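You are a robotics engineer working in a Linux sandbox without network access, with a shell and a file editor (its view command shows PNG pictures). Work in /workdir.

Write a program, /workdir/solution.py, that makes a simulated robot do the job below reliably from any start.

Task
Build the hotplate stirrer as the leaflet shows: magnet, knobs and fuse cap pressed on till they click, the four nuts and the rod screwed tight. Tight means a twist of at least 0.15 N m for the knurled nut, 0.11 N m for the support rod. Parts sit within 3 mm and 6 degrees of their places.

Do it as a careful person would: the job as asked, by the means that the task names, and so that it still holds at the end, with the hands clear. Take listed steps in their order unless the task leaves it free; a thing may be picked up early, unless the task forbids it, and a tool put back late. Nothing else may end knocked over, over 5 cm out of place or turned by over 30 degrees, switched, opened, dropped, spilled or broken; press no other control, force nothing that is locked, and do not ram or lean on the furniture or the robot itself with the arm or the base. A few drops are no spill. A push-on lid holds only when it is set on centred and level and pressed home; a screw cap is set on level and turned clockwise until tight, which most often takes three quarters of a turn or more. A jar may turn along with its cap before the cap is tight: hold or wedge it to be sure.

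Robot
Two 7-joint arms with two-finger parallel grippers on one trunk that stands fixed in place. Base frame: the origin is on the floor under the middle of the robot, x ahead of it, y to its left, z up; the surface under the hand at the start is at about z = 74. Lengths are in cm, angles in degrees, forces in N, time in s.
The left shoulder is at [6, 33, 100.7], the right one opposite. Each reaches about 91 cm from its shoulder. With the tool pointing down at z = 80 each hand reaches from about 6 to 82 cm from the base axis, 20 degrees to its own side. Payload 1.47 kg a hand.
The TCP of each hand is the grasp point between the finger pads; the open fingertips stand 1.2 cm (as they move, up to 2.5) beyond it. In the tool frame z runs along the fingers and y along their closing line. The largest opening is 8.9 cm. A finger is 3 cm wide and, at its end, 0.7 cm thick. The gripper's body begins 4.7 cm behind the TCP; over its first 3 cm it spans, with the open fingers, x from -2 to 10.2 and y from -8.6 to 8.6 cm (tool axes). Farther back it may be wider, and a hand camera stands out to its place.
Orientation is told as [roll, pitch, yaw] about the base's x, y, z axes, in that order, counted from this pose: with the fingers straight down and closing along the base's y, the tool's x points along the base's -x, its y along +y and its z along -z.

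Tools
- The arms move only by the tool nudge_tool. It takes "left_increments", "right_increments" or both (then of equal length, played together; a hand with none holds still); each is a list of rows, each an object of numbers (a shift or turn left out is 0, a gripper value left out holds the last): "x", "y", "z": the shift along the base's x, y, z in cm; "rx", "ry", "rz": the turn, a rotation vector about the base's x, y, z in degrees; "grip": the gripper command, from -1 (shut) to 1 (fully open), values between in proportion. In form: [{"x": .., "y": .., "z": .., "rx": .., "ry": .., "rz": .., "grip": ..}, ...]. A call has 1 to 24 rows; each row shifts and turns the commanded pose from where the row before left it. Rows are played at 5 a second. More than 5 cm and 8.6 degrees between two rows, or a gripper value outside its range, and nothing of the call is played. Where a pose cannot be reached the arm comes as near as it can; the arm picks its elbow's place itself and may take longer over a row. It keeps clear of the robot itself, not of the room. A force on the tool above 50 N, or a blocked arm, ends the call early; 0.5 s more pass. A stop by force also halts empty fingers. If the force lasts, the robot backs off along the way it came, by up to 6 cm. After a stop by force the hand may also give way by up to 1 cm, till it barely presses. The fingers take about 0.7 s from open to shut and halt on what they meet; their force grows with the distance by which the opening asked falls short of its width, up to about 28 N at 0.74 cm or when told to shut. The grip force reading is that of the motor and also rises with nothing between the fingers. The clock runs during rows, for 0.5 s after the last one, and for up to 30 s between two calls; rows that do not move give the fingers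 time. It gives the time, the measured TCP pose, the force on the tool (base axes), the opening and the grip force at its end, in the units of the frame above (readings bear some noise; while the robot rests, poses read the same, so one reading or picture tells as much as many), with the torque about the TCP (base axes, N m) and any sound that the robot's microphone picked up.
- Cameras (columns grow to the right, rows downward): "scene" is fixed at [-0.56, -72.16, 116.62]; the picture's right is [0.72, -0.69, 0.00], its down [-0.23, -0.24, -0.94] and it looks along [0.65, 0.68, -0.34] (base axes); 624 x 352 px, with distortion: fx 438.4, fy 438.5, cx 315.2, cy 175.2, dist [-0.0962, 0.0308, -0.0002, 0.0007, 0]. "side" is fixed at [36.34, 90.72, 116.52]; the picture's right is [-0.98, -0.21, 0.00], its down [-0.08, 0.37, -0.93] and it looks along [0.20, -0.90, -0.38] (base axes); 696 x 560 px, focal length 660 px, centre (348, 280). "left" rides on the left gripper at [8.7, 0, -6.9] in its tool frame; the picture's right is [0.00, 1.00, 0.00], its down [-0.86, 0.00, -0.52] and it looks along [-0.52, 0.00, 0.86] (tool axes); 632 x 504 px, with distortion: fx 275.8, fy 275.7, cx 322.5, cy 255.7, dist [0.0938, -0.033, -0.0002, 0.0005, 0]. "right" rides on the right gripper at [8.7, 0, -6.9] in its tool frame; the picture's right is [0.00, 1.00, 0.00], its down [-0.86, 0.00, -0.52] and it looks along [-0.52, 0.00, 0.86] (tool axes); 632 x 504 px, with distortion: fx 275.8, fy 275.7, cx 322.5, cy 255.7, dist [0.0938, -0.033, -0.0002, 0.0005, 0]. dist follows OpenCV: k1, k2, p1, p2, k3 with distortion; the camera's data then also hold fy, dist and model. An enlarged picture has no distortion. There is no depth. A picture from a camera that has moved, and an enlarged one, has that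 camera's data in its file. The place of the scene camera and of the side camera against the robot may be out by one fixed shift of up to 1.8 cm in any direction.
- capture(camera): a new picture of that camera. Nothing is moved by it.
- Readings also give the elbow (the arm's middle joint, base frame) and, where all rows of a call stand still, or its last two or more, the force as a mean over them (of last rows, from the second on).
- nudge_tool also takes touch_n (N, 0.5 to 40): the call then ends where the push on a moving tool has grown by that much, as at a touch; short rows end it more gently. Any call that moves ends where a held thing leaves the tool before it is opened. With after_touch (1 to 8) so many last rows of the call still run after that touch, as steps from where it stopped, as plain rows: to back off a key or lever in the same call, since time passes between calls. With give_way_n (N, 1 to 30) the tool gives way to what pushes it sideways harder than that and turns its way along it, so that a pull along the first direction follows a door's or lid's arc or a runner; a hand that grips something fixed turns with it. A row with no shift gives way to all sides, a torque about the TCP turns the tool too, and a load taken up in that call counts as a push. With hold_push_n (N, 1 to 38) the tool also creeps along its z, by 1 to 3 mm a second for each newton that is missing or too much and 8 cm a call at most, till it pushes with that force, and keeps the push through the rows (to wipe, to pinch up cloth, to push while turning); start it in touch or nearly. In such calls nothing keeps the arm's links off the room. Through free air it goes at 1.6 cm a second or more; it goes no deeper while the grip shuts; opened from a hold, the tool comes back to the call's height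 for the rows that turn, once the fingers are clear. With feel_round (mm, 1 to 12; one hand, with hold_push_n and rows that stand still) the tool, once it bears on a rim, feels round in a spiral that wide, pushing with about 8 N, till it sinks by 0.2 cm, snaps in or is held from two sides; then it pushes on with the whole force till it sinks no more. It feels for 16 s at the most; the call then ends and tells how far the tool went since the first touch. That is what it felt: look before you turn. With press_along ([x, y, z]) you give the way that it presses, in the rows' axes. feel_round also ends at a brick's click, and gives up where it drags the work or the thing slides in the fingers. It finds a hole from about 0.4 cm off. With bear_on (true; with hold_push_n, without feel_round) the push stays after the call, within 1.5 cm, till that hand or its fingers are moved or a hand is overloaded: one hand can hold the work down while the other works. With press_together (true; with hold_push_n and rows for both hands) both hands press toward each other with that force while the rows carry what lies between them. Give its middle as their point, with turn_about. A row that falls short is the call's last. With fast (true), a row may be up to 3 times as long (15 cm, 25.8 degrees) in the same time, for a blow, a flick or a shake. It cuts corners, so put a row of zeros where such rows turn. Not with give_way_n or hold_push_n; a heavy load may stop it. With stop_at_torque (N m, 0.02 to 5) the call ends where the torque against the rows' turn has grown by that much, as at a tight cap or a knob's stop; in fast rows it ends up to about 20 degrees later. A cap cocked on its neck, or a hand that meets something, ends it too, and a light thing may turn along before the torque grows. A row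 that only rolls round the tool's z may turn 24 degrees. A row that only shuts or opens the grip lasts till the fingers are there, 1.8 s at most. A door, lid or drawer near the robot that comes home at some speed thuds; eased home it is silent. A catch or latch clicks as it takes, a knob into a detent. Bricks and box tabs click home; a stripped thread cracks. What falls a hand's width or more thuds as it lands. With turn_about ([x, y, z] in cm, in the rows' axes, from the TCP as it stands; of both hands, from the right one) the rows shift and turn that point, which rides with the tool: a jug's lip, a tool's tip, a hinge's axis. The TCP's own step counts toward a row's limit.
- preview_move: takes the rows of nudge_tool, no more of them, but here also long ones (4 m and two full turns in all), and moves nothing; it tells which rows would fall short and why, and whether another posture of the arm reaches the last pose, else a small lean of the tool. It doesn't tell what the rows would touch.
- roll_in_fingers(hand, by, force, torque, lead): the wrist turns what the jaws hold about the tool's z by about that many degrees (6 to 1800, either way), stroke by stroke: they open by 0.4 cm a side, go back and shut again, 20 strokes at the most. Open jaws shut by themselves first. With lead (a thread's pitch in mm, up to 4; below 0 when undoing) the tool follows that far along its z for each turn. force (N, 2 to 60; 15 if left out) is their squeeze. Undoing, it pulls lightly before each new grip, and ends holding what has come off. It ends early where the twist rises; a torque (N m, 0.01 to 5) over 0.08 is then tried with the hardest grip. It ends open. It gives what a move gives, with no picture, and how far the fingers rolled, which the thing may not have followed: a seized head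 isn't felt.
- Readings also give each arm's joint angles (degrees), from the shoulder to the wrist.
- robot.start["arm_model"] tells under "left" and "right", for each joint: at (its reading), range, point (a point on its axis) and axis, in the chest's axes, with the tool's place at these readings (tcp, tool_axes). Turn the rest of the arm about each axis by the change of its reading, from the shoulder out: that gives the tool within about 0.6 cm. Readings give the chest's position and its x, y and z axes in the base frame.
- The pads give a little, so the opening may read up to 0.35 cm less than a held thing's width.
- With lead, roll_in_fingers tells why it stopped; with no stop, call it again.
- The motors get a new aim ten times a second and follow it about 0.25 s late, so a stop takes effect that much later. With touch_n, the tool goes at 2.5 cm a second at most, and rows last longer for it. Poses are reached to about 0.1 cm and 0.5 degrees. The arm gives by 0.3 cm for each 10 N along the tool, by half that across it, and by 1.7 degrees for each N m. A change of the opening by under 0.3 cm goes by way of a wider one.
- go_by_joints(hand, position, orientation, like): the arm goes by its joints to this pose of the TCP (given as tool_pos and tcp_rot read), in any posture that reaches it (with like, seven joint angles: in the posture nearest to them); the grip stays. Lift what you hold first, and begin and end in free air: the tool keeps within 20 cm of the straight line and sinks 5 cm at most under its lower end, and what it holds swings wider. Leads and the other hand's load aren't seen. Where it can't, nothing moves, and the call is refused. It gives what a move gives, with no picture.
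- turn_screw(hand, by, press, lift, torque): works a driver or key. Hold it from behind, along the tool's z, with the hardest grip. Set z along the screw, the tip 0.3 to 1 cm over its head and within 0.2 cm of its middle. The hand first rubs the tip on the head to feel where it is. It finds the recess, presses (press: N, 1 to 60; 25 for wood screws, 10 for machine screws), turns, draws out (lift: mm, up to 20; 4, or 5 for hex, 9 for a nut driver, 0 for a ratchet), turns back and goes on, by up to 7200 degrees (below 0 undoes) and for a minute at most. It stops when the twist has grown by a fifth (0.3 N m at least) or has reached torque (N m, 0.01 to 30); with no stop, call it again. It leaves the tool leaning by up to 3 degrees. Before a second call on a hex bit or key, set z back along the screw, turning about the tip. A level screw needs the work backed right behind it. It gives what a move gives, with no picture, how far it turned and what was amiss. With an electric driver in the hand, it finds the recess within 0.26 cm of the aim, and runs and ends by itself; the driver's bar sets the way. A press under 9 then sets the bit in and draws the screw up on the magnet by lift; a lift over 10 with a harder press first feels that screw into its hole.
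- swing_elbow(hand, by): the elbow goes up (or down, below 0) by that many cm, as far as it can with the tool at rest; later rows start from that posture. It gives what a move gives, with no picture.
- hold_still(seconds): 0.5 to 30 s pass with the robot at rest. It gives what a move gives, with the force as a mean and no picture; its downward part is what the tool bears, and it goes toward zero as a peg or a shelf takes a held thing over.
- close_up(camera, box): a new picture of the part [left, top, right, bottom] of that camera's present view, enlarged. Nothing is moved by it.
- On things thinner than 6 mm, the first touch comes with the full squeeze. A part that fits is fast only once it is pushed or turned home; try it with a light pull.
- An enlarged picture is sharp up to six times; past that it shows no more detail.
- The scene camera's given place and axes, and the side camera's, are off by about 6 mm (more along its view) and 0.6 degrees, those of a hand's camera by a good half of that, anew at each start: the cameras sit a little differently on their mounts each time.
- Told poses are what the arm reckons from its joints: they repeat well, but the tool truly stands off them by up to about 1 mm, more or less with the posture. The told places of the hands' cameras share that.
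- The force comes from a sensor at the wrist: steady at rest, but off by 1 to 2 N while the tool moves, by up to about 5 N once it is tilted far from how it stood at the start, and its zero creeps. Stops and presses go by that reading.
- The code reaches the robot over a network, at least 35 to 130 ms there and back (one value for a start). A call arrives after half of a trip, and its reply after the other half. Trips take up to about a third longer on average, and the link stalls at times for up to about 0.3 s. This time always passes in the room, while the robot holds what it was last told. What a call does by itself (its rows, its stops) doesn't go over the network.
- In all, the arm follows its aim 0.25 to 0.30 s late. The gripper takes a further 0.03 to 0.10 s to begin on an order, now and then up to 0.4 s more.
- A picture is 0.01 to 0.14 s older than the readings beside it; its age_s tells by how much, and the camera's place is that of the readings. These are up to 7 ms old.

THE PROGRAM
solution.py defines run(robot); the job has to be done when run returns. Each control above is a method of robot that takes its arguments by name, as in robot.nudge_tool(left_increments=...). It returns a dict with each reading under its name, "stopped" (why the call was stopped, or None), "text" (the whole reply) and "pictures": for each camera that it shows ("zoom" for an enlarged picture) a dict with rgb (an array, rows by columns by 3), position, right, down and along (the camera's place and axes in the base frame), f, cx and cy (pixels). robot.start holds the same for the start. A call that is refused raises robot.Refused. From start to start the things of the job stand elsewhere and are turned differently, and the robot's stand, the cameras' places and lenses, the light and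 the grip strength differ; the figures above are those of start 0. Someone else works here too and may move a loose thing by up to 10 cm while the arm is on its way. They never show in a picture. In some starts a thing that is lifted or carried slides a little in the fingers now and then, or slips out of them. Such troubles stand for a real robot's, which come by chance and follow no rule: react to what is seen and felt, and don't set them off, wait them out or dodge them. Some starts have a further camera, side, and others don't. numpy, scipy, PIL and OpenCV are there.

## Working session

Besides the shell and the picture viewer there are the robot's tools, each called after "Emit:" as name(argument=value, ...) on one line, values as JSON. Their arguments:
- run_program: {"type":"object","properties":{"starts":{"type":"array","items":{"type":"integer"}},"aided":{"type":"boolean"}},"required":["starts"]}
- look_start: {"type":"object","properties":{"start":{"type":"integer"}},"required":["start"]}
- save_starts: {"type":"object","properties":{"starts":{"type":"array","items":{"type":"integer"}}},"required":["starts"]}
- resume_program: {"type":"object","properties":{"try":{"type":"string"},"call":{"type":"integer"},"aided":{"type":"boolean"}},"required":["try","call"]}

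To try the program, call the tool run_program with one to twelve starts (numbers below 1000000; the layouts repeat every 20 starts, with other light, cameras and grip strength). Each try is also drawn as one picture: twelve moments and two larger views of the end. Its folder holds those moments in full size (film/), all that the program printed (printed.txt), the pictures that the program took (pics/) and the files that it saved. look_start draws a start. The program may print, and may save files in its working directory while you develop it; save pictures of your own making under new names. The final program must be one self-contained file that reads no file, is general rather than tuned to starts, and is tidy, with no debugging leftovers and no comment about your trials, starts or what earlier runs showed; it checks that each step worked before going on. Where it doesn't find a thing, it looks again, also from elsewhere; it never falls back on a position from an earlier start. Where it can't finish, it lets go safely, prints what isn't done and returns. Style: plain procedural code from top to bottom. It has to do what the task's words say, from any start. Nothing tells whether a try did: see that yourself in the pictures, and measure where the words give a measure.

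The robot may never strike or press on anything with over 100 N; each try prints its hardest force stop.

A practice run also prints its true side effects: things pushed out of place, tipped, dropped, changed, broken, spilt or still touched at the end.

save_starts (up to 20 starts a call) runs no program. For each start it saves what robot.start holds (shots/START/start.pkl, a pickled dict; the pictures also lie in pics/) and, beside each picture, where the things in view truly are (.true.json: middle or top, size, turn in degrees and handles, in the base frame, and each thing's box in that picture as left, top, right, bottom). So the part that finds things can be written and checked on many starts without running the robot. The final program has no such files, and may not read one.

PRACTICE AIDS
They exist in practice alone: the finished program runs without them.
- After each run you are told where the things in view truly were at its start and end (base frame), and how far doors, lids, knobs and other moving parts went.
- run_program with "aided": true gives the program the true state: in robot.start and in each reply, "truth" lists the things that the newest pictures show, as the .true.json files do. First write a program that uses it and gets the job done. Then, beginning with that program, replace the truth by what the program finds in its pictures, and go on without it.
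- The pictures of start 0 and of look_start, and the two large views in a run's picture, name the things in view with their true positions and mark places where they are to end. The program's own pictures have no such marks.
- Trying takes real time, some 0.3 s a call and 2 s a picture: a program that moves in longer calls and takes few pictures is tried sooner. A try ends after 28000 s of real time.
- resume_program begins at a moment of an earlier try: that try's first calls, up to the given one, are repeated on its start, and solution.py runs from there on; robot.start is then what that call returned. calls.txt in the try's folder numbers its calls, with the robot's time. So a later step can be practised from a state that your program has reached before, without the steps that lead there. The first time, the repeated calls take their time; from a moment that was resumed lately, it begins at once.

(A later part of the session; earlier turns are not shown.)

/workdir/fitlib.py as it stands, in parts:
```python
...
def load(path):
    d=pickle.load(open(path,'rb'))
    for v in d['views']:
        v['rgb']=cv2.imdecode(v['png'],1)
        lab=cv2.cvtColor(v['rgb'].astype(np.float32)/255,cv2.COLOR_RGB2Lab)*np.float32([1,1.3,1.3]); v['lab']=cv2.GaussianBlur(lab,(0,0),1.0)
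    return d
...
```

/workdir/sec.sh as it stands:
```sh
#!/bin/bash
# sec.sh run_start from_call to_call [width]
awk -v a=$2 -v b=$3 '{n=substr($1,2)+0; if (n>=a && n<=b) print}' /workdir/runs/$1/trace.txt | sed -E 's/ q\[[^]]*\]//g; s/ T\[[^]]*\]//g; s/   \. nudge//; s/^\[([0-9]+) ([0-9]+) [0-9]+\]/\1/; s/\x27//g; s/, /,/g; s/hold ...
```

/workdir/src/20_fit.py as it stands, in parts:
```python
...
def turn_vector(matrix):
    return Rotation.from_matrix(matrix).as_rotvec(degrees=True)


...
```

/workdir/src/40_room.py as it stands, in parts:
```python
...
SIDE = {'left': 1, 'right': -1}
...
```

View /workdir/tmp/v.png

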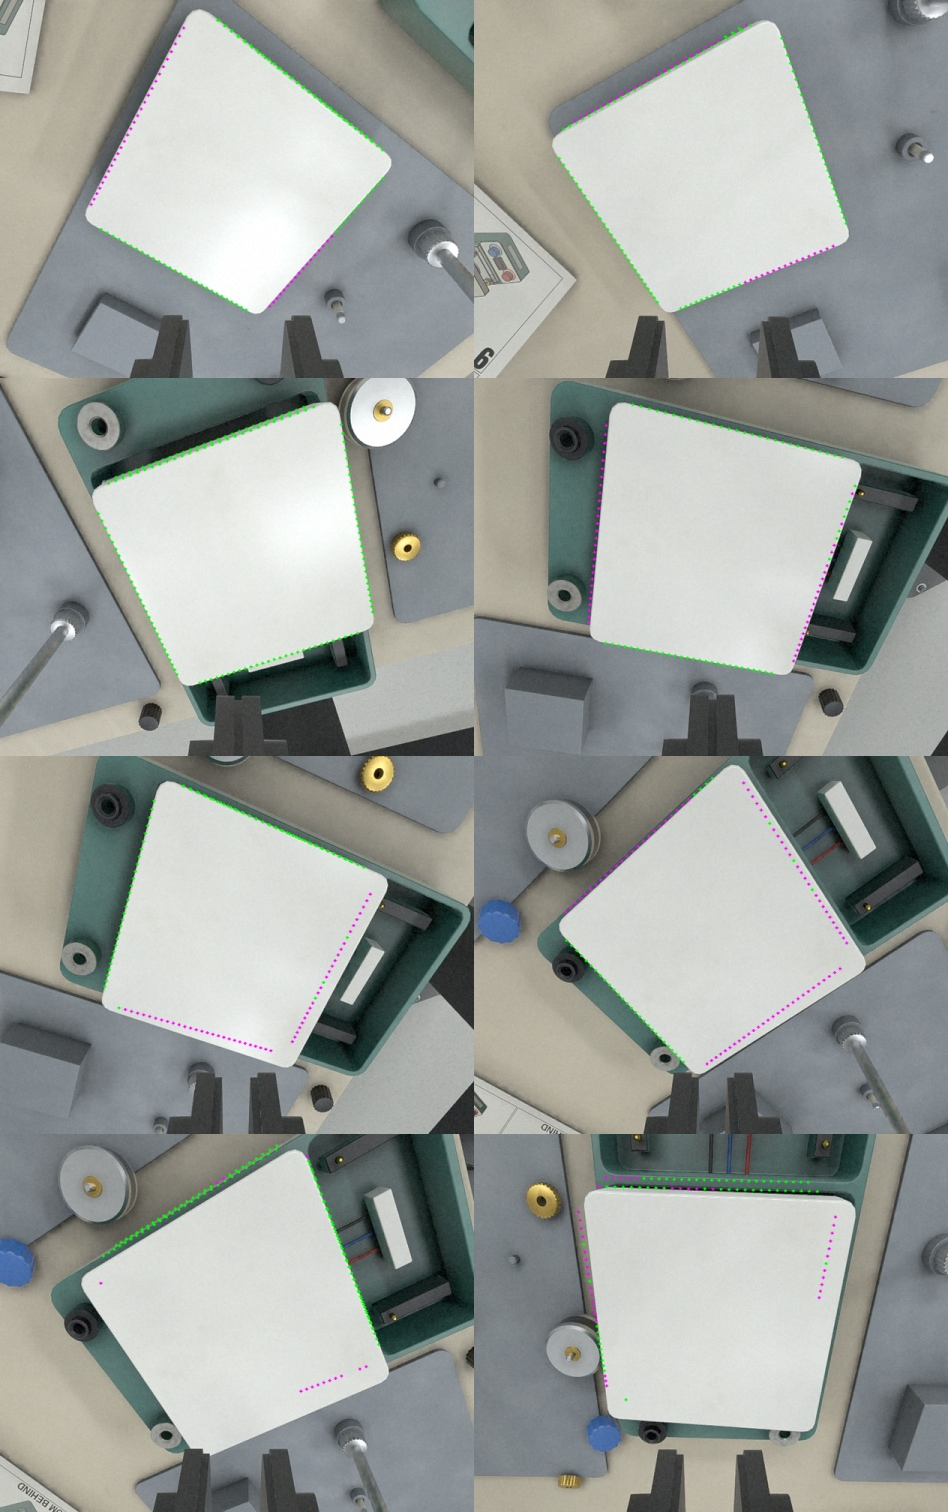

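```bash
cd /workdir; grep -E "inspect #|survey|track_h" runs/025_start154/trace.txt | cut -c1-190 | head -40; cat src/10_shapes.py; cat fitlib.py
```

```text
[18 26 114] survey plates mat(55,25) parts mat(55,-31) tray(82,52) tray(82,-58) leaflet(80,-1) housing(54,-3) top(63,16) shield(46,33) heater(63,33) rod(50,12) fuse(51,20) board(57,-39) pane
[22 51 152] inspect #1 housing [53.57 -2.85 78.58] yaw -0.6 tilt 0.0 support 0.65 moved [ 0.03  0.06 -0.01] TRUE [53.6, -2.7, 78.7] 0 T0
[33 72 201] inspect #2 housing [49.64 -3.47 79.13] yaw -0.9 tilt 0.0 support 0.45 moved [-0.03 -0.05  0.34] TRUE [49.6, -3.4, 78.7] -1 T0
[51 113 285] survey plates mat(55,25) parts mat(55,-31) tray(82,52) tray(82,-58) leaflet(80,-1) top(63,16) shield(46,33) heater(63,33) rod(50,12) fuse(51,20) board(57,-39) panel(66,-42) magn
[55 121 303] inspect #3 housing [49.64 -3.43 78.71] yaw -0.9 tilt 0.0 support 0.87 moved [0.2  0.16 0.23] TRUE [49.6, -3.4, 78.7] -1 T0
[60 133 326] inspect #4 shield [46.43 33.35 76.37] yaw -0.3 tilt 0.0 support 0.71 moved [ 0.07 -0.03 -0.17] TRUE [46.5, 33.5, 76.7] 0 T0
[69 150 368] track_housing #6 housing [49.56 -3.58 78.65] yaw -1.3 tilt 0.0 support 0.80 moved [-0.08 -0.15 -0.  ] TRUE [49.6, -3.4, 78.7] -1 T0
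[85 177 433] inspect #8 spacer [ 43.65 -46.75  75.68] yaw 0.0 tilt 0.0 support 0.97 moved [-0.21  0.76 -0.12] TRUE [43.7, -46.8, 75.6] 91 T0
[93 193 473] track_housing #10 housing [49.67 -3.43 78.65] yaw -0.9 tilt 0.0 support 0.75 moved [ 0.11  0.14 -0.  ] TRUE [49.6, -3.4, 78.7] -1 T0
[109 216 538] inspect #12 spacer [ 50.07 -14.87  75.63] yaw -0.0 tilt 0.0 support 0.97 moved [-0.03 -0.01 -0.17] TRUE [50.1, -14.9, 75.6] 20 T0
[116 228 568] track_housing #14 housing [49.64 -3.43 78.65] yaw -0.9 tilt 0.0 support 0.66 moved [-0.03  0.01 -0.  ] TRUE [49.6, -3.4, 78.7] -1 T0
[128 248 620] inspect #16 spacer [ 66.16 -24.95  75.64] yaw 0.0 tilt 0.0 support 0.99 moved [-0.35  0.23 -0.16] TRUE [66.2, -25.0, 75.6] -92 T0
[138 264 654] track_housing #18 housing [49.65 -3.45 78.65] yaw -0.9 tilt 0.0 support 0.79 moved [ 0.01 -0.02 -0.  ] TRUE [49.6, -3.4, 78.7] -1 T0
[152 285 712] inspect #20 spacer [73.05  1.45 75.03] yaw 0.0 tilt 0.0 support 0.91 moved [ 0.16  0.17 -0.77] TRUE [73.1, 1.4, 75.0] 125 T0
[166 313 762] track_housing #22 housing [49.58 -3.62 78.65] yaw -1.0 tilt 0.0 support 0.86 moved [-0.07 -0.17 -0.  ] TRUE [49.6, -3.4, 78.7] -1 T0
[181 337 815] inspect #24 heater [63.32 33.33 76.78] yaw 89.8 tilt 0.0 support 0.65 moved [ 0.01 -0.09  0.12] TRUE [63.5, 33.5, 76.9] 0 T0
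[192 356 853] track_housing #26 housing [49.51 -3.66 78.65] yaw -0.9 tilt 0.0 support 0.82 moved [-0.07 -0.04 -0.  ] TRUE [49.6, -3.4, 78.7] -1 T0
[205 375 903] inspect #28 top [63.29 16.2  77.3 ] yaw 89.8 tilt 0.0 support 0.69 moved [-0.02 -0.13  0.16] TRUE [63.5, 16.5, 77.4] 0 T0
[209 381 914] inspect #29 heater [51.64 -3.66 82.54] yaw 89.1 tilt 0.0 support 0.71 moved [ 0.02  0.03 -0.16] TRUE [51.8, -3.6, 82.7] -1 T0
[240 449 1119] inspect #32 top [51.55 -4.45 82.86] yaw 89.1 tilt 4.2 support 0.80 moved [-0.07 -0.76  0.26] TRUE [51.6, -4.2, 82.9] -1 T5
[246 457 1133] inspect #33 top [51.68 -4.45 81.74] yaw 88.9 tilt 6.7 support 0.53 moved [ 0.14  0.   -1.13] TRUE [51.6, -4.2, 82.9] -1 T5
[252 468 1153] inspect #34 top [51.01 -4.78 80.93] yaw -0.7 tilt 7.6 support 0.76 moved [-0.67 -0.33 -0.8 ] TRUE [51.6, -4.2, 82.9] -1 T5
[258 478 1170] inspect #35 top [52.46 -4.32 78.41] yaw 89.3 tilt 4.4 support 0.50 moved [ 1.46  0.46 -2.52] TRUE [51.6, -4.2, 82.9] -1 T5
[264 489 1189] inspect #36 top [51.47 -5.62 80.7 ] yaw 4.5 tilt 7.5 support 0.41 moved [-1.   -1.29  2.28] TRUE [51.6, -4.2, 82.9] -1 T5
[278 514 1225] survey plates mat(55,25) parts mat(55,-31) tray(82,52) tray(82,-58) leaflet(80,-1) rod(50,12) fuse(51,20) board(57,-39) panel(66,-42) magnet(40,-39) motor(56,-15) red knob(47,
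[283 525 1240] inspect #37 top [60.88 17.69 79.6 ] yaw 0.4 tilt 6.7 support 0.31 moved [ 0.95  0.24 -0.46] TRUE [51.6, -4.2, 82.9] -1 T5
[300 561 1286] survey plates mat(55,25) parts mat(55,-31) tray(82,52) tray(82,-58) leaflet(80,-1) rod(50,12) fuse(51,20) board(57,-39) panel(66,-42) magnet(40,-39) motor(56,-15) red knob(47,
[316 594 1328] survey plates mat(55,25) parts mat(55,-31) tray(82,52) tray(82,-58) leaflet(80,-1) rod(50,12) fuse(51,20) board(57,-39) panel(66,-42) magnet(40,-39) motor(56,-15) red knob(47,
[321 606 1344] inspect #38 top [64.37 15.08 73.61] yaw 89.5 tilt 0.0 support 0.52 moved [ 1.65 -1.7  -3.95] TRUE [51.6, -4.2, 82.9] -1 T5
[338 644 1397] survey plates mat(55,25) parts mat(55,-31) tray(82,52) tray(82,-58) leaflet(80,-1) rod(50,12) fuse(51,20) board(57,-39) panel(66,-42) magnet(40,-39) motor(56,-15) red knob(47,
[343 658 1413] inspect #39 top [64.66 15.03 73.23] yaw -0.1 tilt 0.0 support 0.58 moved [-0.15 -0.08 -2.47] TRUE [51.6, -4.2, 82.9] -1 T5

# ---------------------------------------------------------------- shapes
# A shape stands on its origin, with z up. Its edges are rings (x, y, radius, z), frames (x0, x1, y0, y1, z, corner),
# lines (two ends) and the sides of its posts. Its solids are posts (x, y, radius, z0, z1) and blocks (x0 ... z1).
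# step is the spacing of the points along its edges, rough how far the real edges may stray from them.
# The x of the housing, the board and the panel points to the stirrer's rear.

TABLE = 74.0
MAT = 0.6
HOLES = [(5.0, 5.0), (5.0, -5.0), (-5.0, 5.0), (-5.0, -5.0)]
STUDS = [(2.11 + x, y) for x, y in HOLES]
# The gripper's body, the box on its back and its camera, in the tool frame.
HAND_BLOCKS = [(-2, 2.2, -4.6, 4.6, -7.7, -4.7), (-3, 3, -4.6, 4.6, -14, -7.7), (-5, -3, -2.5, 2.5, -11.5, -7.3),
               (3, 6, -2, 2, -10.5, -7.5), (6, 10.2, -2.3, 2.3, -10, -5.9)]
SHAPES = {
    'hand': dict(blocks=HAND_BLOCKS + [(-1.6, 1.6, -3.8, 3.8, -3, 2.6), (-1.3, 1.3, -5.5, 5.5, -6.5, -2.4)],
                 posts=[(0, 0, 5.2, -30, -14)]),
    'housing': dict(
        step=0.5, rough=0.04,
        frames=[(-12.86, 12.86, -7.76, 7.76, 5.75, 1.4), (-4.93, 9.49, -7.32, 7.32, 5.75, 0.9),
                (-12.33, -5.48, -7.32, 7.32, 5.75, 0.9)],
        rings=[(2.11, 0, 2.58, 2.29), (2.11, 0, 2.28, 2.29), (11.31, 5, 1.19, 7.1), (11.31, 5, 0.41, 7.1)]
        + [(x, y, 0.24, 9.32) for x, y in STUDS],
        posts=[(x, y, 0.3, 5.8, 9.3) for x, y in STUDS] + [(x, y, 0.88, 1.5, 5.8) for x, y in STUDS]
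        + [(11.31, 5, 1.19, 5.8, 7.1), (11.31, -5, 1.07, 5.8, 7.3), (11.31, -5, 0.6, 7.3, 8.0)],
        blocks=[(-12.4, 12.4, 7.32, 7.76, 0, 5.72), (-12.4, 12.4, -7.76, -7.32, 0, 5.72),
                (-12.86, -12.33, -7.3, 7.3, 0, 5.72), (9.49, 12.86, -7.3, 7.3, 0, 5.72),
                (-5.48, -4.93, -7.3, 7.3, 0, 5.72), (-12.4, 12.4, -7.3, 7.3, 0, 1.4)]),
    'spacer': dict(
        step=0.12, rough=0.025, posts=[(0, 0, 0.8, 0, 2.0)],
        rings=[(0, 0, 0.8, 0.08), (0, 0, 0.78, 1.96), (0, 0, 0.35, 0.07), (0, 0, 0.35, 1.93)]),
    'nut': dict(
        step=0.12, rough=0.05, posts=[(0, 0, 1.08, 0, 1.0)],
        rings=[(0, 0, 1.03, 0.04), (0, 0, 1.03, 0.96), (0, 0, 0.33, 0.02), (0, 0, 0.33, 0.98)]),
    'red knob': dict(step=0.12, rough=0.07, posts=[(0, 0, 1.47, 0, 1.78)], rings=[(0, 0, 1.43, 0), (0, 0, 1.46, 1.75)]),
    'cap': dict(step=0.1, rough=0.06, posts=[(0, 0, 1.03, 0, 2.0)], rings=[(0, 0, 1.0, 0), (0, 0, 1.02, 1.97)]),
    'magnet': dict(
        step=0.2, rough=0.03, posts=[(0, 0, 2.39, 0, 1.0)],
        rings=[(0, 0, 2.39, 0), (0, 0, 2.39, 1.0), (0, 0, 1.08, 1.0), (0, 0, 0.42, 1.0)]),
    'motor': dict(
        step=0.2, rough=0.03, posts=[(0, 0, 2.19, 0, 2.85), (0, 0, 0.25, 3.1, 4.1)],
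        rings=[(0, 0, 2.19, z) for z in (0.2, 0.79, 2.18, 2.82)] + [(0, 0, 1.99, 3.03), (0, 0, 0.61, 3.11)]),
    'fuse': dict(step=0.06, rough=0.02, posts=[(0, 0, 0.31, 1.2, 3.15)], rings=[(0, 0, 0.24, 3.2), (0, 0, 0.31, 2.54)]),
    'rod': dict(
        step=0.3, rough=0.03, posts=[(0, 0, 0.5, 2.9, 21.1), (0, 0, 1.1, 1.3, 2.85)],
        rings=[(0, 0, 0.41, 21.2), (0, 0, 1.06, 2.9), (0, 0, 1.1, 1.3)]),
    'board': dict(
        step=0.3, rough=0.035,
        frames=[(-2.8, 2.8, -6.5, 6.5, 0.16, 0.4), (-0.885, 0.885, -1.78, 1.78, 1.98, 0.1), (1.55, 2.4, 2.2, 3.4, 1.0, 0.05)]
        + [(-1.29, 0.09, y - 0.69, y + 0.69, 1.15, 0.1) for y in (-4.62, 4.62)],
        rings=[(1.8, -5.57, 0.25, 0.16), (1.8, 5.57, 0.25, 0.16)],
        posts=[(-0.6, -4.62, 0.29, 1.15, 3.77), (-0.6, 4.62, 0.29, 1.15, 3.77)],
        blocks=[(-2.8, 2.8, -6.5, 6.5, 0, 0.16), (-0.885, 0.885, -1.78, 1.78, 0.1, 1.98), (1.55, 2.4, 2.2, 3.4, 0.1, 1.0),
                (-1.29, 0.09, -5.31, -3.93, 0.1, 1.15), (-1.29, 0.09, 3.93, 5.31, 0.1, 1.15)]),
    'panel': dict(
        step=0.3, rough=0.035, frames=[(-3.8, 3.8, -7.59, 7.59, 0.33, 0.9), (-1.4, 1.13, -2.09, 2.09, 1.25, 0.2)],
        rings=[(-0.68, y, radius, 0.33) for y in (-4.6, 4.6) for radius in (1.76, 2.24)],
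        blocks=[(-3.8, 3.8, -7.59, 7.59, 0, 0.33), (-1.3, 1.1, -2.09, 2.09, 0.3, 1.25)]),
    'shield': dict(
        step=0.4, rough=0.04, frames=[(-6.6, 6.6, -6.6, 6.6, 0.94, 0.3), (-6.6, 6.6, -6.6, 6.6, 0, 0.3)],
        rings=[(x, y, 0.36, 0.13) for x, y in HOLES],
        blocks=[(-6.6, 6.6, -6.6, 6.6, 0, 0.13), (-6.6, -6.45, -6.6, 6.6, 0, 0.94), (6.45, 6.6, -6.6, 6.6, 0, 0.94),
                (-6.6, 6.6, -6.6, -6.45, 0, 0.94), (-6.6, 6.6, 6.45, 6.6, 0, 0.94)]),
    'heater': dict(
        step=0.4, rough=0.04, frames=[(-6.3, 6.3, -6.3, 6.3, 0.34, 0.7)],
        rings=[(x, y, 0.366, 0.34) for x, y in HOLES] + [(0, 0, 0.99, 1.5), (0, 0, 4.19, 0.87), (0, 0, 2.56, 0.93)],
        posts=[(0, 0, 0.99, 0.34, 1.5)], blocks=[(-6.3, 6.3, -6.3, 6.3, 0, 0.34)]),
    'top': dict(
        step=0.4, rough=0.05, frames=[(-6.79, 6.79, -6.79, 6.79, 2.3, 1.0), (-6.8, 6.8, -6.8, 6.8, 0, 1.0)],
        blocks=[(-6.8, 6.8, -6.8, 6.8, 0, 2.3)]),
    'parts mat': dict(
        step=0.7, rough=0.08,
        frames=[(-16.5, 16.5, -16.5, 16.5, MAT, 1.2), (0.7, 3.7, -12.1, -3.1, 1.4, 0.1), (9.6, 13.6, -11.1, -4.1, 1.4, 0.1)],
        posts=[(-4.9, y, 0.25, MAT, 1.3) for y in (11.9, 5.9, -0.1, -6.1)],
        blocks=[(-16.5, 16.5, -16.5, 16.5, 0, MAT), (0.7, 3.7, -12.1, -3.1, 0, 1.4), (9.6, 13.6, -11.1, -4.1, 0, 1.4)]),
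    'plates mat': dict(
        step=0.7, rough=0.08, frames=[(-16.5, 16.5, -16.5, 16.5, MAT, 1.2)],
        posts=[(-4, -4.5, 0.77, MAT, 1.76), (-5.8, -12.5, 1.28, MAT, 1.9)],
        blocks=[(-16.5, 16.5, -16.5, 16.5, 0, MAT), (-12, -5, 5, 12, 0, 2.2), (5, 12, 5, 12, 0, 2.2), (5, 12, -12, -5, 0, 4.1)]),
    'tray': dict(step=0.7, rough=0.1, frames=[(-21.3, 21.3, -7, 7, MAT, 1.2)], blocks=[(-21.3, 21.3, -7, 7, 0, 2.2)]),
    'leaflet': dict(
        step=0.7, rough=0.1, lines=[(0, -21, 0.3, 0, 21, 0.3), (0, -21, 0.3, 15.4, -21, 28), (0, 21, 0.3, 15.4, 21, 28)],
        blocks=[(1.3 * i, 19, -21, 21, 0, 2.4 * (i + 1)) for i in range(13)]),
}
SHAPES['blue knob'] = SHAPES['red knob']


def bounds_of(shape):
    """The block that holds all the solids of a shape."""
    solids = np.array(shape.get('blocks', []) + [(x - r, x + r, y - r, y + r, z0, z1) for x, y, r, z0, z1 in shape.get('posts', [])])
    return np.where([1, 0, 1, 0, 1, 0], solids.min(0), solids.max(0))


BOUNDS = {kind: bounds_of(shape) for kind, shape in SHAPES.items()}

import pickle, numpy as np, cv2, glob
src=''.join(open(f).read() for f in sorted(glob.glob('/workdir/src/*.py')))
exec(src)
np.set_printoptions(precision=2,suppress=True,linewidth=200)
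def load(path):
    d=pickle.load(open(path,'rb'))
    for v in d['views']:
        v['rgb']=cv2.imdecode(v['png'],1)
        lab=cv2.cvtColor(v['rgb'].astype(np.float32)/255,cv2.COLOR_RGB2Lab)*np.float32([1,1.3,1.3]); v['lab']=cv2.GaussianBlur(lab,(0,0),1.0)
    return d
def draw(view,shape,pose,size=None):
    im=(255*(view['rgb']/255.)**.7).astype(np.uint8)
    P,N,_=visible_edges(view,shape,pose)
    if len(P)>=3:
        off,cl=nearest_edges(view,P,N,shape['rough']); px,sc=project(view,P)
        for p,o,c,s in zip(px,off,cl,sc):
            cv2.circle(im,tuple(int(v) for v in np.round(p*8)),9,(0,255,0) if c>.5 and abs(o)<1.3*max(shape['rough'],.8/s) else (255,0,255),-1,cv2.LINE_AA,3)
    return im if size is None else cv2.resize(im,size,interpolation=cv2.INTER_AREA)
def save(name,ims): cv2.imwrite('/workdir/tmp/'+name,np.hstack(ims)[...,::-1])
```

```bash
cd /workdir; grep -h "survey" runs/025_start*/trace.txt | grep -o "calibrated.*" | head -20; ./sec.sh 025_start154 18 60 200 | grep -v "^[0-9]*  [0-9]" ; python3 - <<'E'
import pickle,glob,numpy as np
from fitlib import *
for s in (140,142,145,146,147,148,151,152,154,156,157,159):
    f=sorted(glob.glob(f'runs/025_start{s}/job_*.pkl'))
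    out=[]
    for ff in (f[1],f[-1]):
        j=pickle.load(open(ff,'rb'))
        for h in SIDE:
            e=j['camera'][h]@j['camera_error'][h]@np.linalg.inv(j['camera'][h])
            ce=j['camera_error'][h]
            out.append('%s %s %s'%(h[0],j['camera'][h][:3,:3]@ce[:3,3],j['camera'][h][:3,:3]@turn_vector(ce[:3,:3])))
    print(s,' | '.join(out))
E
python3 -c "
import cv2,numpy as np,glob
ims=[cv2.imread(glob.glob('/workdir/runs/025_start154/fits/%03d_*.jpg'%k)[0]) for k in (1,2,3)]
cv2.imwrite('/workdir/tmp/v.png',np.vstack(ims))"
```

```text
calibrated {'left': np.float32(0.9862069), 'right': np.float32(0.97902095)} cpu 21.3
calibrated {'left': np.float32(0.9632353), 'right': np.float32(0.9877048)} cpu 21.6
calibrated {'left': np.float32(0.9782609), 'right': np.float32(0.9672131)} cpu 22.3
calibrated {'left': np.float32(0.9996416), 'right': np.float32(0.99230766)} cpu 23.8
calibrated {'left': np.float32(0.9996416), 'right': np.float32(0.99230766)} cpu 2.0
calibrated {'left': np.float32(0.99264705), 'right': np.float32(0.97358346)} cpu 20.2
calibrated {'left': np.float32(0.99264705), 'right': np.float32(0.97358346)} cpu 2.0
calibrated {'left': np.float32(0.99264705), 'right': np.float32(0.97358346)} cpu 1.4
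calibrated {'left': np.float32(0.9911776), 'right': np.float32(0.9266644)} cpu 20.9
calibrated {'left': np.float32(0.9911776), 'right': np.float32(0.9266644)} cpu 2.1
calibrated {'left': np.float32(0.9846154), 'right': np.float32(0.9851852)} cpu 21.1
calibrated {'left': np.float32(0.9846154), 'right': np.float32(0.9851852)} cpu 3.5
calibrated {'left': np.float32(0.9868421), 'right': np.float32(1.0)} cpu 19.6
calibrated {'left': np.float32(1.0), 'right': np.float32(0.9895741)} cpu 20.9
calibrated {'left': np.float32(1.0), 'right': np.float32(0.9895741)} cpu 3.4
calibrated {'left': np.float32(1.0), 'right': np.float32(0.9895741)} cpu 1.9
calibrated {'left': np.float32(1.0), 'right': np.float32(0.9895741)} cpu 3.0
calibrated {'left': np.float32(1.0), 'right': np.float32(0.9895741)} cpu 2.9
calibrated {'left': np.float32(1.0), 'right': np.float32(0.9895741)} cpu 3.6
calibrated {'left': np.float32(0.96875), 'right': np.float32(0.97744364)} cpu 21.2
18 survey plates mat(55,25) parts mat(55,-31) tray(82,52) tray(82,-58) leaflet(80,-1) housing(54,-3) top(63,16) shield(46,33) heater(63,33) rod(50,12) fuse(51,20) board(57,-39) panel(66,-42) magnet(40
22 inspect #1 housing [53.57 -2.85 78.58] yaw -0.6 tilt 0.0 support 0.65 moved [ 0.03  0.06 -0.01] TRUE [53.6,-2.7,78.7] 0 T0
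22 housing_place [-4.  -0.5] cpu 1.0
22 plan right cost 0.2 lean 0 drop 0.00 take [48.4  -2.72 79.81] w126 put [44.4  -3.22 79.81] w128 cpu 1.0
22 pick housing
27 let_go
29 set_housing
33 inspect #2 housing [49.64 -3.47 79.13] yaw -0.9 tilt 0.0 support 0.45 moved [-0.03 -0.05  0.34] TRUE [49.6,-3.4,78.7] -1 T0
51 survey plates mat(55,25) parts mat(55,-31) tray(82,52) tray(82,-58) leaflet(80,-1) top(63,16) shield(46,33) heater(63,33) rod(50,12) fuse(51,20) board(57,-39) panel(66,-42) magnet(40,-39) motor(56,
55 inspect #3 housing [49.64 -3.43 78.71] yaw -0.9 tilt 0.0 support 0.87 moved [0.2  0.16 0.23] TRUE [49.6,-3.4,78.7] -1 T0
55 housing_place [0. 0.] cpu 0.5
55 build_in (shield,2.11,0,5.8,9.33,4)
60 inspect #4 shield [46.43 33.35 76.37] yaw -0.3 tilt 0.0 support 0.71 moved [ 0.07 -0.03 -0.17] TRUE [46.5,33.5,76.7] 0 T0
60 plan left cost 0.2 lean 0 drop 0.00 take [52.95 33.32 78.66] w89 put [58.26 -3.57 82.56] w124 cpu 0.1
60 pick shield
140 l [ 0.19 -0.11 -0.41] [0.06 0.1  0.03] | r [-0.01 -0.08 -0.28] [-0.15 -0.09  0.08] | l [ 0.18 -0.12 -0.41] [0.05 0.12 0.04] | r [-0.01 -0.08 -0.27] [-0.14 -0.08  0.08]
142 l [-0.06 -0.08 -0.12] [-0.11 -0.03 -0.03] | r [ 0.05 -0.32  0.15] [-0.09  0.07 -0.21] | l [-0.06 -0.08 -0.12] [-0.11 -0.03 -0.03] | r [ 0.04 -0.31  0.15] [-0.08  0.07 -0.21]
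145 l [-0.22  0.24 -0.26] [ 0.04 -0.15 -0.07] | r [-0.41  0.04  0.72] [-0.39 -0.02  0.24] | l [-0.23  0.23 -0.26] [ 0.1  -0.15 -0.07] | r [-0.41  0.04  0.72] [-0.39 -0.01  0.24]
146 l [ 0.42 -0.16 -0.38] [-0.03 -0.04  0.04] | r [-0.25  0.02  0.32] [-0.01 -0.16 -0.1 ] | l [ 0.42 -0.18 -0.38] [-0.04 -0.03  0.03] | r [-0.25  0.09  0.33] [-0.2  -0.14 -0.1 ]
147 l [-0.01  0.57  0.14] [-0.15  0.15 -0.03] | r [-0.16  0.1   0.18] [-0.    0.15 -0.03] | l [-0.01  0.57  0.14] [-0.15  0.15 -0.03] | r [-0.16  0.12  0.18] [ 0.03  0.16 -0.03]
148 l [-0.02 -0.04 -0.63] [-0.08 -0.13  0.15] | r [ 0.23 -0.01  0.39] [-0.03  0.04 -0.16] | l [-0.03 -0.02 -0.62] [-0.12 -0.19  0.15] | r [ 0.18 -0.07  0.37] [-0.08  0.09 -0.16]
151 l [-0.24 -0.22  0.17] [-0.36  0.23  0.07] | r [0.1  0.14 0.17] [ 0.05 -0.2  -0.12] | l [-0.24 -0.22  0.17] [-0.36  0.23  0.07] | r [0.09 0.15 0.17] [ 0.05 -0.18 -0.12]
152 l [ 0.39  0.19 -1.15] [-0.02 -0.11  0.02] | r [ 0.41 -0.11 -0.25] [-0.08 -0.09  0.07] | l [ 0.39  0.19 -1.15] [-0.02 -0.11  0.02] | r [ 0.41 -0.11 -0.25] [-0.08 -0.09  0.07]
154 l [-0.1   0.05 -0.25] [-0.06 -0.13 -0.14] | r [-0.14 -0.08  0.38] [-0.47 -0.04  0.16] | l [-0.1   0.05 -0.25] [-0.06 -0.13 -0.14] | r [-0.14 -0.07  0.39] [-0.47 -0.04  0.17]
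156 l [-0.44  0.24  0.12] [-0.2  -0.02 -0.09] | r [-0.05  0.54  0.37] [ 0.08 -0.05  0.03] | l [-0.44  0.24  0.12] [-0.2  -0.02 -0.09] | r [-0.06  0.49  0.37] [ 0.07 -0.04  0.03]
157 l [-0.25  0.19 -0.14] [-0.26  0.09 -0.12] | r [ 0.03 -0.03  0.07] [-0.31  0.01 -0.24] | l [-0.25  0.19 -0.14] [-0.26  0.09 -0.12] | r [ 0.03 -0.03  0.08] [-0.31  0.01 -0.24]
159 l [-0.25 -0.51 -0.37] [-0.21  0.11  0.21] | r [-0.25 -0.33  0.32] [ 0.09 -0.18 -0.1 ] | l [-0.24 -0.49 -0.37] [-0.21  0.11  0.21] | r [-0.25 -0.33  0.33] [ 0.1  -0.19 -0.11]
```

View /workdir/tmp/v.png

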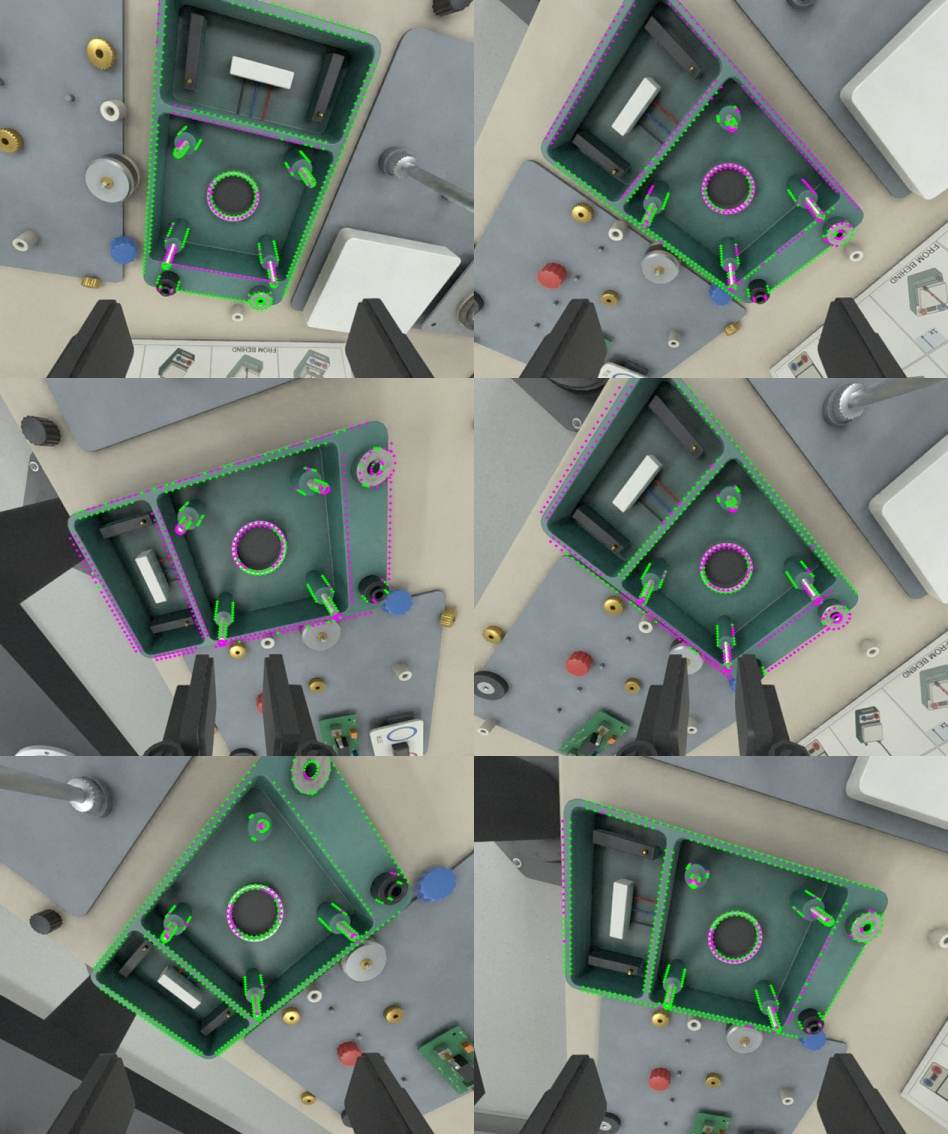

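```bash
cd /workdir; grep -n "REFUSED" runs/025_start152/trace.txt | head -2 | cut -c1-400; n=$(grep -n "REFUSED" runs/025_start152/trace.txt | head -1 | cut -d: -f1); sed -n "$((n-22)),$((n+8))p" runs/025_start152/trace.txt | sed -E 's/ T\[[^]]*\]//g; s/, /,/g' | cut -c1-210; cat src/40_room.py
```

```text
166:[137 265 674] REFUSED go_by_joints it found no way there; nothing moved
171:[137 265 675] REFUSED go_by_joints it found no way there; nothing moved
[122 238 619] inspect #18 spacer [47.97  1.32 81.03] yaw 0.0 tilt 0.0 support 0.96 moved [-0.04 -0.24  0.08] TRUE [48.0,1.2,81.0] 74 T0
[122 238 619] DONE spacer
[122 238 619] build_in ('spacer',7.109999999999999,-5.0,5.95,9.33,4)
[123 243 625]    . nudge 12  r [30.86,-24.74,86.82] [0.0,0.1,-71.6] F[0.2,0.2,-0.3] w2.21/0 q[-20,-44,41,164,33,57,-116]  
[125 246 632]    . nudge 10  r [30.86,-24.78,86.82] [0.0,0.1,-11.4] F[0.3,0.1,-0.1] w2.21/0 q[-7,-39,28,164,21,53,-167]  
[126 246 636] inspect #19 spacer [ 30.88 -24.63  75.66] yaw 0.0 tilt 0.0 support 0.97 moved [-0.01  0.09 -0.14] TRUE [30.9,-24.7,75.6] -40 T0
[126 246 636] plan right cost 1.1 lean 15 drop 0.00 take [ 30.9  -23.99  78.05] w122 put [47.86 -7.89 83.4 ] w93 cpu 0.4
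[126 246 636] pick spacer
[127 251 643]    . nudge 12  r [30.99,-23.11,81.45] [-0.2,-15.0,-91.9] F[0.0,0.0,0.0] w2.79/0 q[-30,-36,68,161,28,47,-79]  
[128 252 645]    . nudge 1  r [30.94,-23.05,81.47] [0.2,-15.4,-91.5] F[0.0,0.2,0.0] w2.79/0 q[-30,-36,68,161,28,47,-79]  
[129 253 646]    . nudge 1  r [30.95,-23.04,81.34] [-0.2,-15.0,-91.9] F[0.1,0.2,-0.1] w2.79/0 q[-30,-36,68,161,28,47,-79]  
[130 254 648]    . nudge 1  r [30.84,-23.14,81.44] [0.1,-14.7,-92.0] F[0.0,0.0,0.0] w2.79/0 q[-29,-36,67,161,28,47,-79]  
[131 256 651]    . nudge 10 {'touch_n': 4} r [30.96,-23.96,78.1] [0.1,-14.7,-91.5] F[0.0,-0.3,0.1] w2.79/0 q[-37,-29,76,163,28,37,-78]  
[132 257 654]    . nudge 1  r [30.95,-23.93,77.97] [0.1,-15.4,-91.4] F[-0.1,0.5,0.0] w2.79/0 q[-38,-29,77,163,27,37,-78]  
[133 258 655]    . nudge 1  r [30.89,-24.03,78.07] [-0.3,-15.1,-91.8] F[0.0,0.1,-0.1] w2.79/0 q[-38,-29,76,163,27,38,-78]  
[134 259 658]    . nudge 1  r [30.89,-24.03,78.06] [-0.3,-15.1,-91.8] F[0.02,0.11,-0.04] w1.60/28 q[-38,-29,76,163,27,38,-78]  
[134 259 658] lift
[135 261 663]    . nudge 5 {'touch_n': 9} r [30.9,-24.0,80.12] [-0.3,-15.1,-91.8] F[0.1,0.1,-0.1] w1.60/28 q[-33,-34,70,162,29,44,-80]  
[135 261 663] put_in ('spacer',7.109999999999999,-5.0,5.95,9.33,4)
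[136 263 669]    . nudge 10  r [47.86,-7.89,87.93] [0.3,-14.7,-56.5] F[0.0,-0.1,-0.1] w1.60/28 q[-78,-26,110,121,13,50,-98]  
[136 263 669] ease right
[137 265 674]    . nudge 6  r [47.81,-7.98,105.27] [0.2,-14.7,-56.6] F[0.2,0.0,-0.1] w1.60/28 q[-62,-17,90,102,2,76,-96]  
[137 265 674] REFUSED go_by_joints it found no way there; nothing moved
[137 265 674] TROUBLE in build_in Refused('it found no way there; nothing moved')
[137 265 674] recover
[137 265 674] set_down
[137 265 674] ease right
[137 265 675] REFUSED go_by_joints it found no way there; nothing moved
[137 265 675] TROUBLE in recover Refused('it found no way there; nothing moved')
[137 265 675] recover
[137 265 675] set_down


# ---------------------------------------------------------------- reach and room

SIDE = {'left': 1, 'right': -1}
OTHER = {'left': 'right', 'right': 'left'}
DOWN = np.diag([-1.0, 1.0, -1.0])
ARM_LENGTH, WRIST_OFFSET, HAND_LENGTH = 64.9, 7.6, 24.7


def wrist_of(job, hand, tool):
    """The middle of the wrist, which stands off the tool's axis toward the shoulder."""
    shoulder = local(tool, job['shoulder'][hand])
    return carry(tool, WRIST_OFFSET * direction(heading(shoulder)) - [0, 0, HAND_LENGTH])


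def spare_reach(job, hand, tool):
    """By how much the arm could stretch further; below 0 where it is too short, too folded or too far across the trunk."""
    arm = wrist_of(job, hand, tool) - job['shoulder'][hand]
    return min(ARM_LENGTH - np.linalg.norm(arm), np.linalg.norm(arm) - 18, (75 + SIDE[hand] * heading(arm)) / 3)


def winding(job, hand, tool):
    """How far the last joint is turned: between its stops near 5 and 355, where the camera is toward the shoulder."""
    return SIDE[hand] * heading(local(tool, job['shoulder'][hand])) % 360


def pointing_down(job, hand, position, wound, lean=0.0):
    """A tool pose with a given winding, leaning away from the shoulder."""
    away = heading(position - job['shoulder'][hand])
    return pose_of(position, turn(-lean * direction(away + 90)) @ turn([0, 0, away + SIDE[hand] * wound]) @ DOWN)


def surface(shape, step, margin):
    """Points on the solids of a shape, each with the margin that it needs as a fourth number."""
    ticks = lambda a, b: np.linspace(a, b, 2 + int((b - a) / step))
    points = []
    for x0, x1, y0, y1, z0, z1 in shape.get('blocks', ()):
        grid = np.stack(np.meshgrid(ticks(x0, x1), ticks(y0, y1), ticks(z0, z1)), -1).reshape(-1, 3)
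        points += list(grid[((grid == [x0, y0, z0]) | (grid == [x1, y1, z1])).any(1)])
    for x, y, radius, z0, z1 in shape.get('posts', ()):
        points += [radius * direction(way) + [x, y, z] for way in range(0, 360, 30) for z in ticks(z0, z1)]
    return np.column_stack([points, np.full(len(points), margin)])


def hand_points(width):
    """Points all over a hand at an opening, in the tool frame."""
    blocks = finger_shape(width)['blocks']
    wrist = [[0, 0, -z, 5.2] for z in range(15, 28, 2)]
    return np.vstack([surface(dict(blocks=blocks[0::4] + blocks[1::4]), 0.45, 0.07),
                      surface(dict(blocks=blocks[2::4] + blocks[3::4]), 0.9, 0.3),
                      surface(dict(blocks=HAND_BLOCKS), 1.3, 0.7), wrist])


def distance_to(shape, points):
    """How far points, given in the frame of a shape, lie outside its solids."""
    overs = [np.maximum(np.array(block[0::2]) - points, points - block[1::2]) for block in shape.get('blocks', ())]
    overs += [np.column_stack([gap(points.T, (x, y)) - radius, np.maximum(z0 - points[:, 2], points[:, 2] - z1)])
              for x, y, radius, z0, z1 in shape.get('posts', ())]
    return np.min([np.linalg.norm(np.maximum(over, 0), axis=1) + np.minimum(over.max(1), 0) for over in overs], 0)


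def room_at(things, points, margins):
    """How much room each point has to the table and the things, beyond its margin; 2 cm at the most."""
    room = np.minimum(points[:, 2] - TABLE - margins, 2.0)
    for thing in things:
        shape, inner = SHAPES[thing['kind']], local(thing['pose'], points)
        bounds = BOUNDS[thing['kind']]
        near = np.maximum(bounds[0::2] - inner, inner - bounds[1::2]).max(1) < margins + 2
        if near.any():
            room[near] = np.minimum(room[near], distance_to(shape, inner[near]) - margins[near])
    return room


def arm_room(job, hand, tool, points, things):
    """The room of points given in the tool frame, and of the forearm."""
    wrist = wrist_of(job, hand, tool)
    along = job['shoulder'][hand] + [0, 0, 10] - wrist
    forearm = wrist + np.outer(np.arange(0, 30, 3), along / np.linalg.norm(along))
    return room_at(things, np.vstack([carry(tool, points[:, :3]), forearm]), np.r_[points[:, 3], np.full(len(forearm), 5.5)])


def ground_at(job, places):
    """The height of the table or of the mats, with all that is fixed on them, under each place."""
    heights = np.full(len(places), TABLE)
    for thing in things_of(job, 'plates mat', 'parts mat', 'tray'):
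        shape, (x, y, _) = SHAPES[thing['kind']], local(thing['pose'], places).T
        for x0, x1, y0, y1, _, top in shape['blocks'] + [(a - r, a + r, b - r, b + r, 0, z) for a, b, r, _, z in shape.get('posts', ())]:
            heights = np.maximum(heights, (TABLE + top) * ((x > x0) & (x < x1) & (y > y0) & (y < y1)))
    return heights


def things_of(job, *kinds):
    return [thing for thing in job['things'] if thing['kind'] in kinds]


def all_but(job, subject):
    return [thing for thing in job['things'] if thing is not subject]
```

```bash
cd /workdir; ./sec.sh 025_start147 160 215 200 | grep -v "^[0-9]*  [0-9]* *[lr] "; ls runs/025_start147/fits | sed -n 15,32p | tr '\n' ' '
```

```text
162  2 {touch_n: 4} r [62.15,-15.96,87.42] [-0.2,-0.1,-80.6] F[0.0,-0.2,0.3] w1.48/28  
163  24 {touch_n: 2.5} r [62.09,-15.94,86.91] [-0.2,-0.1,-80.6] F[0.3,-0.4,0.0] w1.48/28 STOP 5 (right hand): the force on the tool changed by as much as was asked; the  
164  5 {HP: 4,feel_round: 3} r [62.09,-15.53,83.53] [0.2,0.0,-80.6] F[0.22,-0.51,2.01] w1.48/28 STOP 5 (right hand): it sank and bears again,or is held from two sides; the com [the right tool went sin
164 let_go
167 seen_home #21 spacer [ 62.12 -15.86  80.81] yaw -80.6 tilt 0.4 support 0.53 moved [ 0.03  0.01 -0.14] TRUE [62.1,-15.6,81.0] 120 T0
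167 DONE spacer
167 build_in (spacer,-2.89,5.0,5.95,9.33,4)
171 inspect #22 spacer [ 78.31 -32.09  75.6 ] yaw 0.0 tilt 0.0 support 0.99 moved [-0.68  0.28 -0.2 ] TRUE [78.3,-32.3,75.6] 162 T0
171 plan right cost 1.1 lean 15 drop 0.00 take [ 77.86 -32.57  78.05] w128 put [52.51 -6.38 83.4 ] w76 cpu 0.3
171 pick spacer
174  10 {touch_n: 4} r [77.83,-32.55,78.13] [0.4,15.0,-132.3] F[0.3,-0.3,0.3] w2.79/0  
178 TROUBLE in build_in RuntimeError(the fingers missed the spacer)
178 recover
178 let_go
180 build_in (spacer,-2.89,5.0,5.95,9.33,4)
184 inspect #23 spacer [ 80.79 -34.28  74.19] yaw 173.7 tilt 89.3 support 0.19 moved [ 2.48 -2.19 -1.41] TRUE [83.4,-32.2,74.7] -176 T90
188 inspect #24 spacer [ 83.44 -32.06  74.73] yaw -49.2 tilt 95.0 support 0.74 moved [ 0.39 -0.14 -1.07] TRUE [83.4,-32.2,74.7] -176 T90
188 plan None cpu 0.1
188 set_aside spacer
188 plan None cpu 0.1
188 TROUBLE in build_in RuntimeError(the spacer cannot be taken where it is)
188 recover
188 let_go
190 build_in (spacer,-2.89,5.0,5.95,9.33,4)
194 inspect #25 spacer [ 83.43 -32.06  74.77] yaw -46.6 tilt 95.5 support 0.79 moved [-0.   -0.    0.04] TRUE [83.4,-32.2,74.7] -176 T90
194 plan None cpu 0.1
194 set_aside spacer
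194 plan None cpu 0.1
194 TROUBLE in build_in RuntimeError(the spacer cannot be taken where it is)
194 recover
194 let_go
196 build_in (spacer,-2.89,5.0,5.95,9.33,4)
200 inspect #26 spacer [ 83.48 -32.1   74.66] yaw -58.7 tilt 93.4 support 0.82 moved [ 0.04 -0.04 -0.11] TRUE [83.4,-32.2,74.7] -176 T90
200 plan None cpu 0.1
200 set_aside spacer
200 plan right cost 7.1 lean 35 drop 0.36 take [ 81.65 -32.29  76.91] w160 put [ 59.04 -31.32  77.66] w154 cpu 0.5
200 pick spacer
205  10 {touch_n: 4} r [81.59,-32.23,76.8] [0.1,58.5,-174.2] F[1.4,1.0,-0.3] w2.79/0  
209 lift
210  5 {touch_n: 9} r [81.66,-32.31,78.97] [0.5,58.5,-173.8] F[1.5,0.4,-0.2] w1.48/28  
210 set_down
215  14 {touch_n: 3} r [59.05,-31.28,77.57] [-0.1,-35.1,-149.7] F[-0.7,1.0,-1.2] w1.48/28  
215 let_go
008.pkl 008_check_hold_shield.jpg 009.pkl 009_check_hold_shield.jpg 010.pkl 010_check_hold_shield.jpg 011.pkl 011_track_housing_housing.jpg 012.pkl 012_seen_home_shield.jpg 013.pkl 013_inspect_spacer.jpg 014.pkl 014_check_hold_spacer.jpg 015.pkl 015_track_housing_housing.jpg 016.pkl 016_seen_home_spacer.jpg 
```

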